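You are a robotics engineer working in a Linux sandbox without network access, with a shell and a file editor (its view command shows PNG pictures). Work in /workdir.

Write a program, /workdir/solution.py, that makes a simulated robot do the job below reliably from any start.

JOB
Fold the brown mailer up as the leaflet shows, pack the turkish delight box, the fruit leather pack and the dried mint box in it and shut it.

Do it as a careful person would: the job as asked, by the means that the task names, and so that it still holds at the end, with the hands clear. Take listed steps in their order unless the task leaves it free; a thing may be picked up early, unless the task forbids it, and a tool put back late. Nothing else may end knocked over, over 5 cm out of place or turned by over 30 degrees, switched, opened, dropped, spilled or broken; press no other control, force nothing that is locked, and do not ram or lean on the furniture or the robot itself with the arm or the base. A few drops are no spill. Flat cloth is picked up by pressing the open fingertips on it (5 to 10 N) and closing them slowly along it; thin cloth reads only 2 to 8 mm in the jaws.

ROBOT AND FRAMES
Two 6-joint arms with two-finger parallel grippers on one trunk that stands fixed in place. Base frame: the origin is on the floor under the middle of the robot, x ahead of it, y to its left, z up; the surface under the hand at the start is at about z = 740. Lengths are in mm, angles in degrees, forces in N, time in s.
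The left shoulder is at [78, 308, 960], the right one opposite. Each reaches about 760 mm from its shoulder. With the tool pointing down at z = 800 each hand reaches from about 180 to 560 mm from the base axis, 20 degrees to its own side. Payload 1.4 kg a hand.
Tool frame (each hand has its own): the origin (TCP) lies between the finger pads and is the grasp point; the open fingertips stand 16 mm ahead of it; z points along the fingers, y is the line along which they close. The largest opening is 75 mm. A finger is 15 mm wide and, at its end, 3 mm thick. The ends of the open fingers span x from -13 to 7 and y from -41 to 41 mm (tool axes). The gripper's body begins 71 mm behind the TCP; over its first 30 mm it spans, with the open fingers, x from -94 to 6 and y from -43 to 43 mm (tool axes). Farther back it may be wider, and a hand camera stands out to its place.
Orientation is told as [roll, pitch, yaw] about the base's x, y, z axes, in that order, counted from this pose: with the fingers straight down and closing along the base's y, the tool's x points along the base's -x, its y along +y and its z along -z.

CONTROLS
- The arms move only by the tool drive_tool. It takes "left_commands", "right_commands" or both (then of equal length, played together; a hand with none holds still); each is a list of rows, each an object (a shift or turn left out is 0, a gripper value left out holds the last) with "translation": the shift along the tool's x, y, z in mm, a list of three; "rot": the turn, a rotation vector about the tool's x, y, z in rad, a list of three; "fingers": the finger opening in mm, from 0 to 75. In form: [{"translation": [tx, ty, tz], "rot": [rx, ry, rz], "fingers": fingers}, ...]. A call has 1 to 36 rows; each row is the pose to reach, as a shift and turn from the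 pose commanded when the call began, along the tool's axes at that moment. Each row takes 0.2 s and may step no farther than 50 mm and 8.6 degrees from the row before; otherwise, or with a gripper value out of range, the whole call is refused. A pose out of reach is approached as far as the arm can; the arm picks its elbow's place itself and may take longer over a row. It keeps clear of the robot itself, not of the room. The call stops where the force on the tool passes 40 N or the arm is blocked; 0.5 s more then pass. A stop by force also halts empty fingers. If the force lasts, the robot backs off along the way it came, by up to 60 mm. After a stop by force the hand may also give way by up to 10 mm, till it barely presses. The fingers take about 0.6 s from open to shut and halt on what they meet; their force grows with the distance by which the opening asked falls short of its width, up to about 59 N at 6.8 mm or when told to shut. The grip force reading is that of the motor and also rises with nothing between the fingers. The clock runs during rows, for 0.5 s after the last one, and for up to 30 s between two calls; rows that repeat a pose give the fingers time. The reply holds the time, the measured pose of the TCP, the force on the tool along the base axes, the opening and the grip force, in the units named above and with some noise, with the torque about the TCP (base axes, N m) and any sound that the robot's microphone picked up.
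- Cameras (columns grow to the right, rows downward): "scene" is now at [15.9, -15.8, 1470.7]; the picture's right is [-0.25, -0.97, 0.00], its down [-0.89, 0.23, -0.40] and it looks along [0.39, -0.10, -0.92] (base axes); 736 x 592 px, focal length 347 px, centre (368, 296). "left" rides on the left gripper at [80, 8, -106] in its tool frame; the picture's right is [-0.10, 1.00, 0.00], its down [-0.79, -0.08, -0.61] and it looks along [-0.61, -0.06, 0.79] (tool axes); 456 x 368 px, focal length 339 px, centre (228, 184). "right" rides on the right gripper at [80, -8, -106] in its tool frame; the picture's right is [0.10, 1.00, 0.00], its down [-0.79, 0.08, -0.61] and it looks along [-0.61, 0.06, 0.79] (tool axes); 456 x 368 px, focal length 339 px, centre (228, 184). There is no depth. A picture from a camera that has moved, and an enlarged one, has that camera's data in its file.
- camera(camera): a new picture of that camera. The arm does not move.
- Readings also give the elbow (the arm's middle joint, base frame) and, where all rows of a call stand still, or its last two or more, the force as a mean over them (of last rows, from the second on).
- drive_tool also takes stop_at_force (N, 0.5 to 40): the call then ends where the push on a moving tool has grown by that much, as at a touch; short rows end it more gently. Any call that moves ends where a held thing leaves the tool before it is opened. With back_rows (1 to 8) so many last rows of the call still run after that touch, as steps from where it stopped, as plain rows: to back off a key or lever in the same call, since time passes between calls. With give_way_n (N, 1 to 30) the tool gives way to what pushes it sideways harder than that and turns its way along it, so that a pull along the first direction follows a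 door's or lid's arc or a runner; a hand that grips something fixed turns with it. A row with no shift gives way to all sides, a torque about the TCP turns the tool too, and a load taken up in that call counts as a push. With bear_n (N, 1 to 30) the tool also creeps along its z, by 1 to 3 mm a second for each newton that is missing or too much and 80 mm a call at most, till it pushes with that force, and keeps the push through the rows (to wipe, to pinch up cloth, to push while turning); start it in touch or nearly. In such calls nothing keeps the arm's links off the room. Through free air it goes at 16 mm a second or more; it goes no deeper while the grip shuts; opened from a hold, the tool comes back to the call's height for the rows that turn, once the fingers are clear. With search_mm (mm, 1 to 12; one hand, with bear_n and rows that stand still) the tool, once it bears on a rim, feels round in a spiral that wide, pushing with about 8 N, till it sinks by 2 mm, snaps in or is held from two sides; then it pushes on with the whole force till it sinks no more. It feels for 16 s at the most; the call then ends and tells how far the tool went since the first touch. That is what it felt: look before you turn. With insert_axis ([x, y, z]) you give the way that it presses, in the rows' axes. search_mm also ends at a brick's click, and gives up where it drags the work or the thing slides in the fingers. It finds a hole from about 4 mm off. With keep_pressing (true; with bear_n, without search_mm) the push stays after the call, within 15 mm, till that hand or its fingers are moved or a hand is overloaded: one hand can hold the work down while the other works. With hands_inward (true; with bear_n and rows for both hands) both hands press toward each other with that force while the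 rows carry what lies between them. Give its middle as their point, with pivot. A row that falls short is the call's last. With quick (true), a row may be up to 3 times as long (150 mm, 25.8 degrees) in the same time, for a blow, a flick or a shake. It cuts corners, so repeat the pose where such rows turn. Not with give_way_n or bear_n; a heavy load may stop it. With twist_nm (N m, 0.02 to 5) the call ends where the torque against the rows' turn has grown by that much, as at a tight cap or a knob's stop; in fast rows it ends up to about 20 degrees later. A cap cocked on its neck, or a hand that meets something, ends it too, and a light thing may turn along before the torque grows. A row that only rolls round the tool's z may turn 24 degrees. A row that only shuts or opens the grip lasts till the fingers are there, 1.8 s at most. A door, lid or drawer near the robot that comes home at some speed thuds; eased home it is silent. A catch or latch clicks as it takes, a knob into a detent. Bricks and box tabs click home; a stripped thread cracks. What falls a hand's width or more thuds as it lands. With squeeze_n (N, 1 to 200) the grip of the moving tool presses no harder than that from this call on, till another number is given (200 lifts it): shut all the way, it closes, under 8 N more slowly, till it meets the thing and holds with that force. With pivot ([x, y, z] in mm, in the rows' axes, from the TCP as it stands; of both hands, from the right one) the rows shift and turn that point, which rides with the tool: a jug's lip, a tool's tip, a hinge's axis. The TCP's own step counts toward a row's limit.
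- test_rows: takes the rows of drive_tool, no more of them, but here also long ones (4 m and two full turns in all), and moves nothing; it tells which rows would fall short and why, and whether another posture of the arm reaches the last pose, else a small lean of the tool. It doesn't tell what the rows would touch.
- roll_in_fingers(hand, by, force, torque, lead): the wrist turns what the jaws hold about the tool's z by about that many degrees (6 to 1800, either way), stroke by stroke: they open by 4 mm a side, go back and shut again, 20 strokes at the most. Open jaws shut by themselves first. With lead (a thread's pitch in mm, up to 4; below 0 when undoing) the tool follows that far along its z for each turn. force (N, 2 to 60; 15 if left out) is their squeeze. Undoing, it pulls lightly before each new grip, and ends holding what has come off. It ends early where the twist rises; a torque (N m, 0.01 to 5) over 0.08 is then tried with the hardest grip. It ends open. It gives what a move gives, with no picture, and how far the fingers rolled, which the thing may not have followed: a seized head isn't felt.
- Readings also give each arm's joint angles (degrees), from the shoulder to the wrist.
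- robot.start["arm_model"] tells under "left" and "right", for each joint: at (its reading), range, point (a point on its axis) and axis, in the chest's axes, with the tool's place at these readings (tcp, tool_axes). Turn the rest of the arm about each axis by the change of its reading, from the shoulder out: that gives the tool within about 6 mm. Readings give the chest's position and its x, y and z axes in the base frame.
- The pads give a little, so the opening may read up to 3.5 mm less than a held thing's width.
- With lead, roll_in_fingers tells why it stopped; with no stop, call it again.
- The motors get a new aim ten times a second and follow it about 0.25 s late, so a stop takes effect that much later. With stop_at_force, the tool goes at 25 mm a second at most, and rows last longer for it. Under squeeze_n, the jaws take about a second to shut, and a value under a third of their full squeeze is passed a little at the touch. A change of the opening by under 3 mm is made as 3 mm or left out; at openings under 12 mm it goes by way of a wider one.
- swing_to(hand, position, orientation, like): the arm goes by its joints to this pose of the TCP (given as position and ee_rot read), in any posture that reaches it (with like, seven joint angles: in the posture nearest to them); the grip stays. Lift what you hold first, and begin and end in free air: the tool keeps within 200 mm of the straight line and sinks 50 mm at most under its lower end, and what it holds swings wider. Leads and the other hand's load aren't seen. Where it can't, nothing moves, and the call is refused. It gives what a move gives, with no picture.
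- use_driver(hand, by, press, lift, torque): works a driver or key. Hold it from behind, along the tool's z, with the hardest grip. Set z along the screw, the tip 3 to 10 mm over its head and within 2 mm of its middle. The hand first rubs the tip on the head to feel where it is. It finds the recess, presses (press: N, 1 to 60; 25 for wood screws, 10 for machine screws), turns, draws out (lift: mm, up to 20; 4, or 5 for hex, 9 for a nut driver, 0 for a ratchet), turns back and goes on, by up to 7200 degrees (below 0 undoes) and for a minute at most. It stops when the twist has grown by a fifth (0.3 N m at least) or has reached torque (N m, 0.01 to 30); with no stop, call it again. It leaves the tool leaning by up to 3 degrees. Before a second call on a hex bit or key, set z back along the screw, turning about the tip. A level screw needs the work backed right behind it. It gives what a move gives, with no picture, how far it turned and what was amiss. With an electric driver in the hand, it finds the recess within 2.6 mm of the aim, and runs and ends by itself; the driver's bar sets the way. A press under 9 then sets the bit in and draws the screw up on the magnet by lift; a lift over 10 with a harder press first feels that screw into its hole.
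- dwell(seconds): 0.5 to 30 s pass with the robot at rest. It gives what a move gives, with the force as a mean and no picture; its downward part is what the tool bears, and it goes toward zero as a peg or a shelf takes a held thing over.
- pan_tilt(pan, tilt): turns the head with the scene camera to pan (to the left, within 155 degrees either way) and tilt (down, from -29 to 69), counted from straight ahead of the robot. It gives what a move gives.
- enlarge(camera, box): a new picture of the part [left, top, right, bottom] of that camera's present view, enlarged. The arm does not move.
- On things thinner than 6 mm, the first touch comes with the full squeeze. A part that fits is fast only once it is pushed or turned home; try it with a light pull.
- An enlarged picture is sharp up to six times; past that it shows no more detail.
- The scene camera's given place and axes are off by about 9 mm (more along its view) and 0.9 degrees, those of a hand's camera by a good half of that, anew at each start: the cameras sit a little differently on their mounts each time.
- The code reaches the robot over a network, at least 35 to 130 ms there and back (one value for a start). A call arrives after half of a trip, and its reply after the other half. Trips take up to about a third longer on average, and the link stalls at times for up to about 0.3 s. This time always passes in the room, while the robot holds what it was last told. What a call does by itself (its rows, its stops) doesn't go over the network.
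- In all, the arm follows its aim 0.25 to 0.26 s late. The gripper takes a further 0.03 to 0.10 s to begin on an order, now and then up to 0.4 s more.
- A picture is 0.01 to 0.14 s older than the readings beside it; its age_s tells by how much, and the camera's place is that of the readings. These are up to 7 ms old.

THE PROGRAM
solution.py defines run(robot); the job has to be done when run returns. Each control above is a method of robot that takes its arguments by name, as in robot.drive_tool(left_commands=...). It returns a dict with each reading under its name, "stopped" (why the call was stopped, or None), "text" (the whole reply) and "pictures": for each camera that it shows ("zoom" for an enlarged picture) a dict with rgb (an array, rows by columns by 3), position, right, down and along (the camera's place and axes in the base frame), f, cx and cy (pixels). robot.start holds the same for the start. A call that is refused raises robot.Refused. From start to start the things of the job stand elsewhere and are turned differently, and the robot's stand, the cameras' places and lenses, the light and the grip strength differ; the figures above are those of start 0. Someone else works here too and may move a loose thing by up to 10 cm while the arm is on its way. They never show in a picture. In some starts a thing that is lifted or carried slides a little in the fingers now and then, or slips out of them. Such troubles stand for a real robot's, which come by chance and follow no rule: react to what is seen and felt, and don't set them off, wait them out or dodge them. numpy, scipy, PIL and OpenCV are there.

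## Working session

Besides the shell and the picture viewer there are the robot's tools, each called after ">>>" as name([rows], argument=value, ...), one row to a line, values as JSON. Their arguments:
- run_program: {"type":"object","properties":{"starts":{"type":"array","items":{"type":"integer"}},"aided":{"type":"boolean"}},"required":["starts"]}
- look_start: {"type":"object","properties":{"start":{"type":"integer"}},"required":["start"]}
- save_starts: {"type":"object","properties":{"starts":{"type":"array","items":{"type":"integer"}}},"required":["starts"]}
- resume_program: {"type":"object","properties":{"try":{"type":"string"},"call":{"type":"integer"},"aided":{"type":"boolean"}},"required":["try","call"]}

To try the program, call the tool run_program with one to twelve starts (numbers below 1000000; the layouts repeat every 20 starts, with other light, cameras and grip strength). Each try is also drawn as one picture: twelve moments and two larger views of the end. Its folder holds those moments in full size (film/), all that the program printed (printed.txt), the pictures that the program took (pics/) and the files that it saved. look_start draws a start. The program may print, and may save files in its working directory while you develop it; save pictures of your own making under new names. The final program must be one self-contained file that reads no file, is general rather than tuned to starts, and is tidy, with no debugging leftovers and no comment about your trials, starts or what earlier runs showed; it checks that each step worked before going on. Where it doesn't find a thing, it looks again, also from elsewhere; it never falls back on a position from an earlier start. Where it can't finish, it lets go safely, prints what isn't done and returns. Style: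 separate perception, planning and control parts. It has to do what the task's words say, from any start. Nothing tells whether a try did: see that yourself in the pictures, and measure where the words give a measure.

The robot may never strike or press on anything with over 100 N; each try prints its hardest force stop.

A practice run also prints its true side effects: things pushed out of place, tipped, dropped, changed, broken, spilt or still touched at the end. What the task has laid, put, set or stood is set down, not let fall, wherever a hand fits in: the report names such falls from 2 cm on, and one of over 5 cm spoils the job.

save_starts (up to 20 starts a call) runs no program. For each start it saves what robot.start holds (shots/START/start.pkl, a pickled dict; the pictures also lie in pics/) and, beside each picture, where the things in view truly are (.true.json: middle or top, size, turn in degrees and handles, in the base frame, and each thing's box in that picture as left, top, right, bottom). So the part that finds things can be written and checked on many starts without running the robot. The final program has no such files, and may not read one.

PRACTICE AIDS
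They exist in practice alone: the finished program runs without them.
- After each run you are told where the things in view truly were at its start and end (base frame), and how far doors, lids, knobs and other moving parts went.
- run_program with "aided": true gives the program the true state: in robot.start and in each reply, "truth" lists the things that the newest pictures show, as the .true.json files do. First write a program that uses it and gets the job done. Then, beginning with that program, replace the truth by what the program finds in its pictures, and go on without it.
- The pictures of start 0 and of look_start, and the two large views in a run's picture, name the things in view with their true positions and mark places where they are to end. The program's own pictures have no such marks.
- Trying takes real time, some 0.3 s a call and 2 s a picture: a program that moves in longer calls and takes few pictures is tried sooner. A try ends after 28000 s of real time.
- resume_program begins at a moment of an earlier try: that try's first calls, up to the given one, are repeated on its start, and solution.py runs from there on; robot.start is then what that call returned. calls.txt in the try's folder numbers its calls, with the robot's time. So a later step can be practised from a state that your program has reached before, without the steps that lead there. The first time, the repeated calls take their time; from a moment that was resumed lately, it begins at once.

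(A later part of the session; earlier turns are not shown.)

```bash
cd /workdir; ls; ls dev; wc -l dev/*.py; cat mk.sh; cat dev/c_control.py
```

```text
__pycache__
dev
mk.sh
pics
runs
shots
solution.py
start0
tmp
z.sh
b_model.py
c_control.py
d_aid.py
e1.py
e2.py
e3.py
e4.py
f_fold.py
fake.py
geo.py
io.py
kin.py
lib0.py
mont.py
rect.py
shape.py
x.py
   76 dev/b_model.py
  258 dev/c_control.py
   42 dev/d_aid.py
   10 dev/e1.py
   17 dev/e2.py
   18 dev/e3.py
   10 dev/e4.py
  521 dev/f_fold.py
   56 dev/fake.py
   43 dev/geo.py
    5 dev/io.py
   52 dev/kin.py
   77 dev/lib0.py
   10 dev/mont.py
   15 dev/rect.py
   41 dev/shape.py
    5 dev/x.py
 1256 total
#!/bin/bash
# mk.sh file [try number, call] : builds solution.py, with the arm state of that moment
cd /workdir; cat dev/c_control.py dev/b_model.py dev/d_aid.py dev/f_fold.py "$1" > solution.py
if [ -n "$2" ]; then python3 - "$2" "$3" >> solution.py <<'P'
import sys,glob,pickle,base64
d=glob.glob(f'/workdir/runs/{sys.argv[1]}_*')[0]
t=float([l.split()[1] for l in open(d+'/calls.txt') if l.split()[0]==sys.argv[2]][0])
L=pickle.load(open(d+'/states.pkl','rb')); j=max((k for k in L if k[0]<=t+.06),key=lambda k:k[0])
print('STATES=',base64.b64encode(pickle.dumps({j:L[j]})))
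P
fi
python3 -m py_compile solution.py
import re
import numpy as np
from collections import namedtuple
from scipy.spatial.transform import Rotation

HANDS = ('left', 'right')
SIDE = {'left': -1, 'right': 1}
OTHER = {'left': 'right', 'right': 'left'}
UP = np.array([0., 0., 1.])


def vec(*a):
    return np.array(a, float)


def unit(a):
    a = np.asarray(a, float)
    return a / np.linalg.norm(a)


def turn(axis, deg):
    return Rotation.from_rotvec(unit(axis) * np.radians(deg)).as_matrix()


def rotvec(m):
    return Rotation.from_matrix(m).as_rotvec()


def sin(deg):
    return np.sin(np.radians(deg))


def cos(deg):
    return np.cos(np.radians(deg))


def tool_axes(along, camera_side):
    """Tool orientation from the way the fingers point and the side its camera is on."""
    z = unit(along)
    x = unit(np.asarray(camera_side, float) - np.dot(camera_side, z) * z)
    return np.column_stack([x, np.cross(z, x), z])


# ---------------------------------------------------------------- kinematics

UPPER_ARM, FOREARM, WRIST_LINK, ELBOW_BEND = 264.0, 252.2, 74.0, 13.76
TIP = vec(0, 0, 16)                     # fingertips in the tool frame
WRIST = vec(-44.1, 0, -166.3)           # wrist centre in the tool frame
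POINTING_DOWN = np.diag([-1., 1., -1.])
JOINT_RANGE = np.array([[-148, 173], [-88, 118], [24, 175], [-88, 88], [2, 178], [-118, 118]], float)
JOINT_STIFFNESS = vec(80, 80, 80, 11, 11, 11)          # N m / rad
LONGEST_LEAD = 80                                      # mm that the command may run ahead of the tool
JOINT_DEAD_BAND = vec(.3, .65, .45, .4, .4, .1)        # degrees lost to friction


def shoulder(hand):
    return vec(60, -300 * SIDE[hand], 960)


def inverse(hand, tip, rot):
    """Joint angles that put the fingertips at tip, or None out of reach."""
    s = SIDE[hand]
    wrist = tip + rot @ (WRIST - TIP) - shoulder(hand)
    swing = np.degrees(np.arctan2(wrist[1], wrist[0]))
    out, across = vec(cos(swing), sin(swing), 0), vec(-sin(swing), cos(swing), 0)
    z = rot[:, 2]
    link = unit(z - (z @ across) * across)
    joint = wrist - WRIST_LINK * link
    r, h = joint @ out - 20, joint[2]
    d = np.hypot(r, h)
    if d >= UPPER_ARM + FOREARM:
        return None
    lift = 90 - np.degrees(np.arctan2(h, r) + np.arccos((UPPER_ARM ** 2 + d * d - FOREARM ** 2) / (2 * UPPER_ARM * d)))
    elbow = 180 + ELBOW_BEND - np.degrees(np.arccos((UPPER_ARM ** 2 + FOREARM ** 2 - d * d) / (2 * UPPER_ARM * FOREARM)))
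    pitch = 180 - np.degrees(np.arctan2(link @ out, -link[2])) - lift - elbow
    yaw = 90 - s * np.degrees(np.arctan2(z @ across, z @ link))
    x0 = np.cross(across, link)
    roll = s * np.degrees(np.arctan2(rot[:, 0] @ np.cross(z, x0), rot[:, 0] @ x0))
    return vec(s * swing, lift, elbow, pitch, yaw, roll)


def _point(a):
    return vec(0, a, 0) if np.ndim(a) == 0 else a


def forward(hand, q, aside=0.):
    """Fingertip place, tool orientation and the Jacobian (m / rad) of a point so far aside along the closing line."""
    s = SIDE[hand]
    out, across = vec(cos(s * q[0]), sin(s * q[0]), 0), vec(-sin(s * q[0]), cos(s * q[0]), 0)

    def link(deg):
        return sin(deg) * out + cos(deg) * UP
    base = shoulder(hand)
    lift = base + 20 * out
    elbow = lift + UPPER_ARM * link(q[1])
    pitch = elbow + FOREARM * link(q[1] + q[2] - ELBOW_BEND)
    last = link(q[1] + q[2] + q[3])
    wrist = pitch + WRIST_LINK * last
    z = cos(s * (90 - q[4])) * last + sin(s * (90 - q[4])) * across
    x0 = np.cross(across, last)
    x = cos(s * q[5]) * x0 + sin(s * q[5]) * np.cross(z, x0)
    rot = np.column_stack([x, np.cross(z, x), z])
    tip = wrist - rot @ (WRIST - TIP)
    axes = [(base, s * UP), (lift, across), (elbow, across), (pitch, across), (wrist, s * x0), (wrist, s * z)]
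    return tip, rot, np.column_stack([np.cross(a, tip + rot @ _point(aside) - o) / 1000 for o, a in axes])


def joint_margin(hand, tip, rot):
    q = inverse(hand, tip, rot)
    return -90. if q is None else min((q - JOINT_RANGE[:, 0]).min(), (JOINT_RANGE[:, 1] - q).min())


def reachable(hand, tip, rot, margin=4):
    """The orientation, leaned outward or inward as little as the arm needs to reach tip."""
    across = np.cross(tip - shoulder(hand), UP)
    for lean in sorted(np.arange(-30, 60, .5), key=abs):
        leaned = turn(across, lean) @ rot
        if joint_margin(hand, tip, leaned) >= margin:
            return leaned
    raise Failure('a place is out of reach of the %s hand: %s' % (hand, np.round(tip)))


# ------------------------------------------------------------------- control

class Failure(Exception):
    """A step that could not be done."""


Way = namedtuple('Way', 'tip rot grip force aside', defaults=(None, None, (0, 0, 0), 0.))
Way.__doc__ = 'Where the fingertips shall be, the tool orientation, the opening and the force to exert there.'


class Arms:
    """Moves the fingertips along paths, aiming off by what friction and the wanted force bend the soft joints."""

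    def __init__(self, robot):
        self.robot = robot
        self.reading = robot.start
        self.aim, self.goal, self.drift = {}, {}, {}
        for hand in HANDS:
            self.restart(hand)

    def restart(self, hand):
        self.aim[hand] = self.pose(hand)
        self.goal[hand] = Way(*self.pose(hand), self.goal[hand].grip if hand in self.goal else self.width(hand), np.zeros(3))
        self.drift[hand] = np.zeros(6)

    def pose(self, hand):
        rot = Rotation.from_euler('xyz', self.reading[hand + '_ee_rot'], degrees=True).as_matrix() @ POINTING_DOWN
        return np.array(self.reading[hand + '_position']) + rot @ TIP, rot

    def tip(self, hand):
        return self.pose(hand)[0]

    def width(self, hand):
        return float(np.clip(self.reading[hand + '_gripper_width'], 0, 75))

    def force(self, hand):
        return np.array(self.reading.get(hand + '_mean force', self.reading[hand + '_force']))

    def push(self, hand):
        """The force that the fingertips exert, reckoned from how far the joints are bent."""
        q = inverse(hand, *self.pose(hand))
        bent = inverse(hand, *self.aim[hand]) - q - self.drift[hand]
        noise = JOINT_STIFFNESS * np.radians(JOINT_DEAD_BAND + .1)
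        return np.linalg.lstsq(forward(hand, q, self.goal[hand].aside)[2].T / noise[:, None], JOINT_STIFFNESS * np.radians(bent) / noise, rcond=None)[0]

    def swing(self, hand, *ways):
        """A path through these ways along which the joints turn evenly."""
        path, a = [], self.goal[hand]
        for b in ways:
            q0, q1 = (inverse(hand, w.tip, reachable(hand, w.tip, w.rot)) for w in (a, b))
            n = int(np.abs(q1 - q0).max() / 10) + 1
            path += [Way(*forward(hand, q0 + t * (q1 - q0))[:2], b.grip) for t in np.arange(1, n) / n] + [b]
            a = b
        return path

    def _steps(self, hand, path, step):
        steps, a = [], self.goal[hand]
        for b in path:
            b = Way(np.asarray(b.tip, float), a.rot if b.rot is None else b.rot,
                    a.grip if b.grip is None else b.grip, np.asarray(b.force, float), b.aside)
            spin = rotvec(a.rot.T @ b.rot)
            n = int(np.ceil(max(1, np.linalg.norm(b.tip - a.tip) / step, np.linalg.norm(b.force - a.force) / (1 + step / 6),
                                np.degrees(np.linalg.norm(spin)) / min(7, 2 + step / 3), abs(b.grip - a.grip) / 25)))
            for t in np.arange(1, n + 1) / n:
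                steps.append(Way(a.tip + t * (b.tip - a.tip), a.rot @ Rotation.from_rotvec(t * spin).as_matrix(),
                                 a.grip + t * (b.grip - a.grip), a.force + t * (b.force - a.force), _point(a.aside) + t * (_point(b.aside) - _point(a.aside))))
            a = b
        return steps

    def _aims(self, hand, steps):
        last = self.goal[hand]
        before = inverse(hand, last.tip, reachable(hand, last.tip, last.rot, 0 if joint_margin(hand, last.tip, last.rot) < 0 else 4))
        aims, drift, (tip0, rot0) = [], self.drift[hand], self.aim[hand]
        for way in steps:
            q = inverse(hand, way.tip, reachable(hand, way.tip, way.rot))
            drift = np.clip(drift + 3 * (q - before), -JOINT_DEAD_BAND, JOINT_DEAD_BAND)
            before = q
            jacobian = forward(hand, q, way.aside)[2]
            bend = jacobian.T @ way.force / JOINT_STIFFNESS
            bend = np.degrees(bend) * min(1, LONGEST_LEAD / (1000 * np.linalg.norm(jacobian @ bend) + 1e-6))
            tip, rot, _ = forward(hand, np.clip(q + drift + bend, JOINT_RANGE[:, 0] - [0, 0, 6, 0, 0, 0], JOINT_RANGE[:, 1]))
            spin = rotvec(rot0.T @ rot)
            n = int(np.ceil(max(1, np.linalg.norm(tip - tip0) / 46, np.degrees(np.linalg.norm(spin)) / 8.3)))
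            for t in np.arange(1, n + 1) / n:
                aims.append((tip0 + t * (tip - tip0), rot0 @ Rotation.from_rotvec(t * spin).as_matrix(), way, drift))
            tip0, rot0 = tip, rot
        return aims

    def move(self, paths, step=35, rest=0, carrying=False, **options):
        """Play {hand: [Way, ...]} at up to step mm a row, then rest for so many rows."""
        steps = {hand: self._steps(hand, path, step) for hand, path in paths.items()}
        count = max(len(s) for s in steps.values()) + rest
        steps = {hand: s + s[-1:] * (count - len(s)) for hand, s in steps.items()}
        self.sounds = ''
        for _ in range(6):
            steps = self._play(steps, options)
            if not steps:
                return
            if carrying or 'left the tool' not in self.reading['stopped']:
                break
        for hand in HANDS:
            self.restart(hand)
        raise Failure(self.reading['stopped'])

    def _play(self, steps, options):
        """Drive through the steps; after a stop, return those that are left, for both hands."""
        aims = {hand: self._aims(hand, s) for hand, s in steps.items()}
        count = max(len(a) for a in aims.values())
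        aims = {hand: a + a[-1:] * (count - len(a)) for hand, a in aims.items()}
        for first in range(0, count, 36):
            rows = {}
            for hand, a in aims.items():
                tip0, rot0 = self.aim[hand]
                rows[hand + '_commands'] = [
                    {'translation': (rot0.T @ (tip - rot @ TIP - tip0) + TIP).tolist(),
                     'rot': rotvec(rot0.T @ rot).tolist(), 'fingers': float(way.grip)} for tip, rot, way, _ in a[first:first + 36]]
            self.reading = self.robot.drive_tool(**rows, **options)
            self.sounds += ' '.join(re.findall('heard:.*', self.reading['text']))
            stop = re.search(r'row (\d+)', self.reading['stopped'] or '')
            last = min(count, first + (int(stop[1]) if stop else 36)) - 1
            for hand, a in aims.items():
                tip, rot, self.goal[hand], self.drift[hand] = a[last]
                self.aim[hand] = tip, rot
            self.after(aims)
            if self.reading['stopped']:
                self.aim = {hand: self.pose(hand) for hand in HANDS}
                return {hand: [a[2] for a in aims[hand][last:]] if hand in aims else [self.goal[hand]] for hand in HANDS}
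        return None

    def after(self, ends):
        text = self.reading['text']
        extra = [l for l in text.split('\n') if not l.startswith(('left', 'right', 'chest', 'head', 'time'))]
        if extra: print('   >>', extra)
        if self.reading['stopped'] and 'left the tool' not in self.reading['stopped']:
            for hand in ends:
                print(hand, 'q', self.reading[hand + '_joint angles'], 'aim', inverse(hand, *self.aim[hand]), 'F', self.reading[hand + '_force'], 'lag', self.aim[hand][0] - self.tip(hand))
```

```bash
cd /workdir; cat dev/b_model.py; cat dev/d_aid.py
```

```text
# -------------------------------------------------------------- the mailer

CARD = 3.0
Panel = namedtuple('Panel', 'parent hinge out outline')


def _both_sides(half):
    return half + [(-u, v) for u, v in half[::-1]]


def _panels():
    """The blank laid flat: u to the right, v toward the lid. Each panel turns up about its hinge."""
    ear = [(90, 120), (118, 117.6), (142.2, 103.8), (142.2, 63.5), (138.4, 59.6), (90, 59.5)]
    wing = [(81.7, 124.4), (90, 125.6), (99.6, 129.7), (110, 136.8), (118.7, 145.6), (127.5, 156.8), (137, 170.3),
            (137, 205), (81.7, 224.4)]
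    table = {
        'base': (None, (0, 0), (0, 0), _both_sides([(93.4, -56.5), (93.4, 56.5)])),
        'front wall': ('base', (0, -56.5), (0, -1), _both_sides([(90, -56.5), (90, -121.5)])),
        'back wall': ('base', (0, 56.5), (0, 1), _both_sides([(90, 56.5), (90, 121.5)])),
        'lid': ('back wall', (0, 121.5), (0, 1), _both_sides([(81.7, 121.5), (81.7, 231.8)])),
        'tuck flap': ('lid', (0, 231.8), (0, 1), _both_sides([(77.2, 231.8), (77.2, 271), (71.5, 285), (57, 291)]))}
    for hand, s in SIDE.items():
        def side(name, parent, hinge, outline):
            table[hand + name] = (parent, (s * hinge, 0), (s, 0), [(s * u, v) for u, v in outline])
        side(' front ear', 'front wall', 90, [(u, -v) for u, v in ear])
        side(' back ear', 'back wall', 90, ear)
        side(' lid wing', 'lid', 81.7, wing)
        side(' outer wall', 'base', 93.4, [(93.4, -58), (158.3, -58), (158.3, 58), (93.4, 58)])
        side(' wall top', hand + ' outer wall', 158.3, [(158.3, -56), (165.2, -56), (165.2, 56), (158.3, 56)])
        side(' inner wall', hand + ' wall top', 165.2, [(165.2, -54), (227.5, -50.7), (227.5, 50.7), (165.2, 54)])
    return {name: Panel(parent, vec(*hinge, 0), vec(*out, 0), np.array([(u, v, 0) for u, v in outline], float))
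            for name, (parent, hinge, out, outline) in table.items()}


PANELS = _panels()


class Mailer:
    """Where the base lies and how far each crease is bent."""

    def __init__(self, origin, yaw, angles=None):
        self.origin, self.yaw, self.angles = np.asarray(origin, float), yaw, dict(angles or {})
        self.axes = turn(UP, yaw)

    def bent(self, angles):
        return Mailer(self.origin, self.yaw, {**self.angles, **angles})

    def angle(self, name):
        return self.angles.get(name, 0.)

    def place(self, name):
        """Rotation and shift that take the flat panel, with z counted from its middle layer, to its present place."""
        panel = PANELS[name]
        if panel.parent is None:
            return self.axes, self.origin + CARD / 2 * UP
        rot, shift = self.place(panel.parent)
        fold = turn(np.cross(panel.out, UP), self.angle(name))
        return rot @ fold, shift + rot @ (panel.hinge - fold @ panel.hinge)

    def on(self, name, points):
        rot, shift = self.place(name)
        return np.asarray(points, float) @ rot.T + shift

    def at(self, u, v, z):
        return self.origin + self.axes @ vec(u, v, z)

    def local(self, point):
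        return (np.asarray(point) - self.origin) @ self.axes

    def tool(self, along, camera_side):
        return self.axes @ tool_axes(along, camera_side)

    def way(self, point, rot=None, grip=None, force=(0, 0, 0), aside=0.):
        return Way(self.at(*point), rot, grip, self.axes @ vec(*force), aside)
import pickle
np.set_printoptions(precision=1, suppress=True, linewidth=200)
class Frame(Mailer):
    def __init__(s,x,y,yaw,angles=None):
        super().__init__((x,y,740),yaw,angles); s.R=s.axes; s.o=s.origin; s.P=s.at; s.inv=s.local
SHORT={'front wall':'F','back wall':'B','lid':'lid','tuck flap':'tuck'}
class Aid:
    def __init__(s,robot,arms):
        s.robot=robot; s.arms=arms; s.T={}; s.cam=None; s.note(robot.start)
    show=staticmethod(lambda n: True)
    def note(s,r):
        s.new={t['name']:t for t in r.get('truth',[])}; s.T.update(s.new)
        if 'scene' in r.get('pictures',{}): s.cam=r['pictures']['scene']
    def frame(s):
        if 'brown mailer' not in s.T: s.note(s.robot.camera(camera='scene'))
        t=s.T['brown mailer']; return Frame(t['centre'][0],t['centre'][1],t['yaw'],{n[13:]:t['now'] for n,t in s.T.items() if 'now' in t})
    def look(s,tag='',P=(0,20,50),half=120,hands=HANDS):
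        if s.cam is None: s.note(s.robot.camera(camera='scene'))
        c=s.cam; M=s.frame(); d=M.P(*P)-c['position']; z=d@c['along']; x=c['cx']+c['f']*(d@c['right'])/z; y=c['cy']+c['f']*(d@c['down'])/z
        x=np.clip(x,half,736-half); y=np.clip(y,half*.8,592-half*.8)
        s.note(s.robot.enlarge(camera='scene',box=[int(x-half),int(y-half*.8),int(x+half),int(y+half*.8)])); M=s.frame()
        A={SHORT.get(n[13:],"".join(w[0] for w in n[13:].split())):round(t["now"]) for n,t in sorted(s.new.items()) if "now" in t and abs(t["now"])>0.6 and s.show(n)}
        m=s.T['brown mailer']
        print(f"[{tag}]",' '.join(f'{k}={v}' for k,v in A.items()),'|',m['centre'],m['yaw'],m['tilt'],'|',*[f"{h[0]}:{M.inv(s.arms.tip(h))} e{M.R.T@(s.arms.tip(h)-s.arms.goal[h].tip)} w{s.arms.width(h)} F{M.R.T@s.arms.push(h)}" for h in hands])
        return M
    def side(s,h): s.robot.enlarge(camera=h,box=[100,100,380,324])
import base64
class DevArms(Arms):
    """keeps its state by time so that a resumed try knows the commanded pose"""
    def __init__(s,robot):
        super().__init__(robot); s.log={}
        t=robot.start['time_s']
        if t>0:
            k=(tuple(robot.start['left_position']),tuple(robot.start['right_position']))
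            L=pickle.loads(base64.b64decode(STATES)); j=min(L,key=lambda j:abs(j[0]-t)+np.abs(np.array(j[1:])-k).sum())
            s.aim,g,s.drift,s.extra=L[j]; s.goal={h:Way(*w) for h,w in g.items()}; print('state',j[0],t,np.abs(np.array(j[1:])-k).max().round(2))
    extra=None
    def after(s,ends):
        r=s.reading
        s.log[(round(r['time_s'],1),tuple(r['left_position']),tuple(r['right_position']))]=(dict(s.aim),{h:tuple(w) for h,w in s.goal.items()},dict(s.drift),s.extra)
        pickle.dump(s.log,open('states.pkl','wb'))
        super().after(ends)
```

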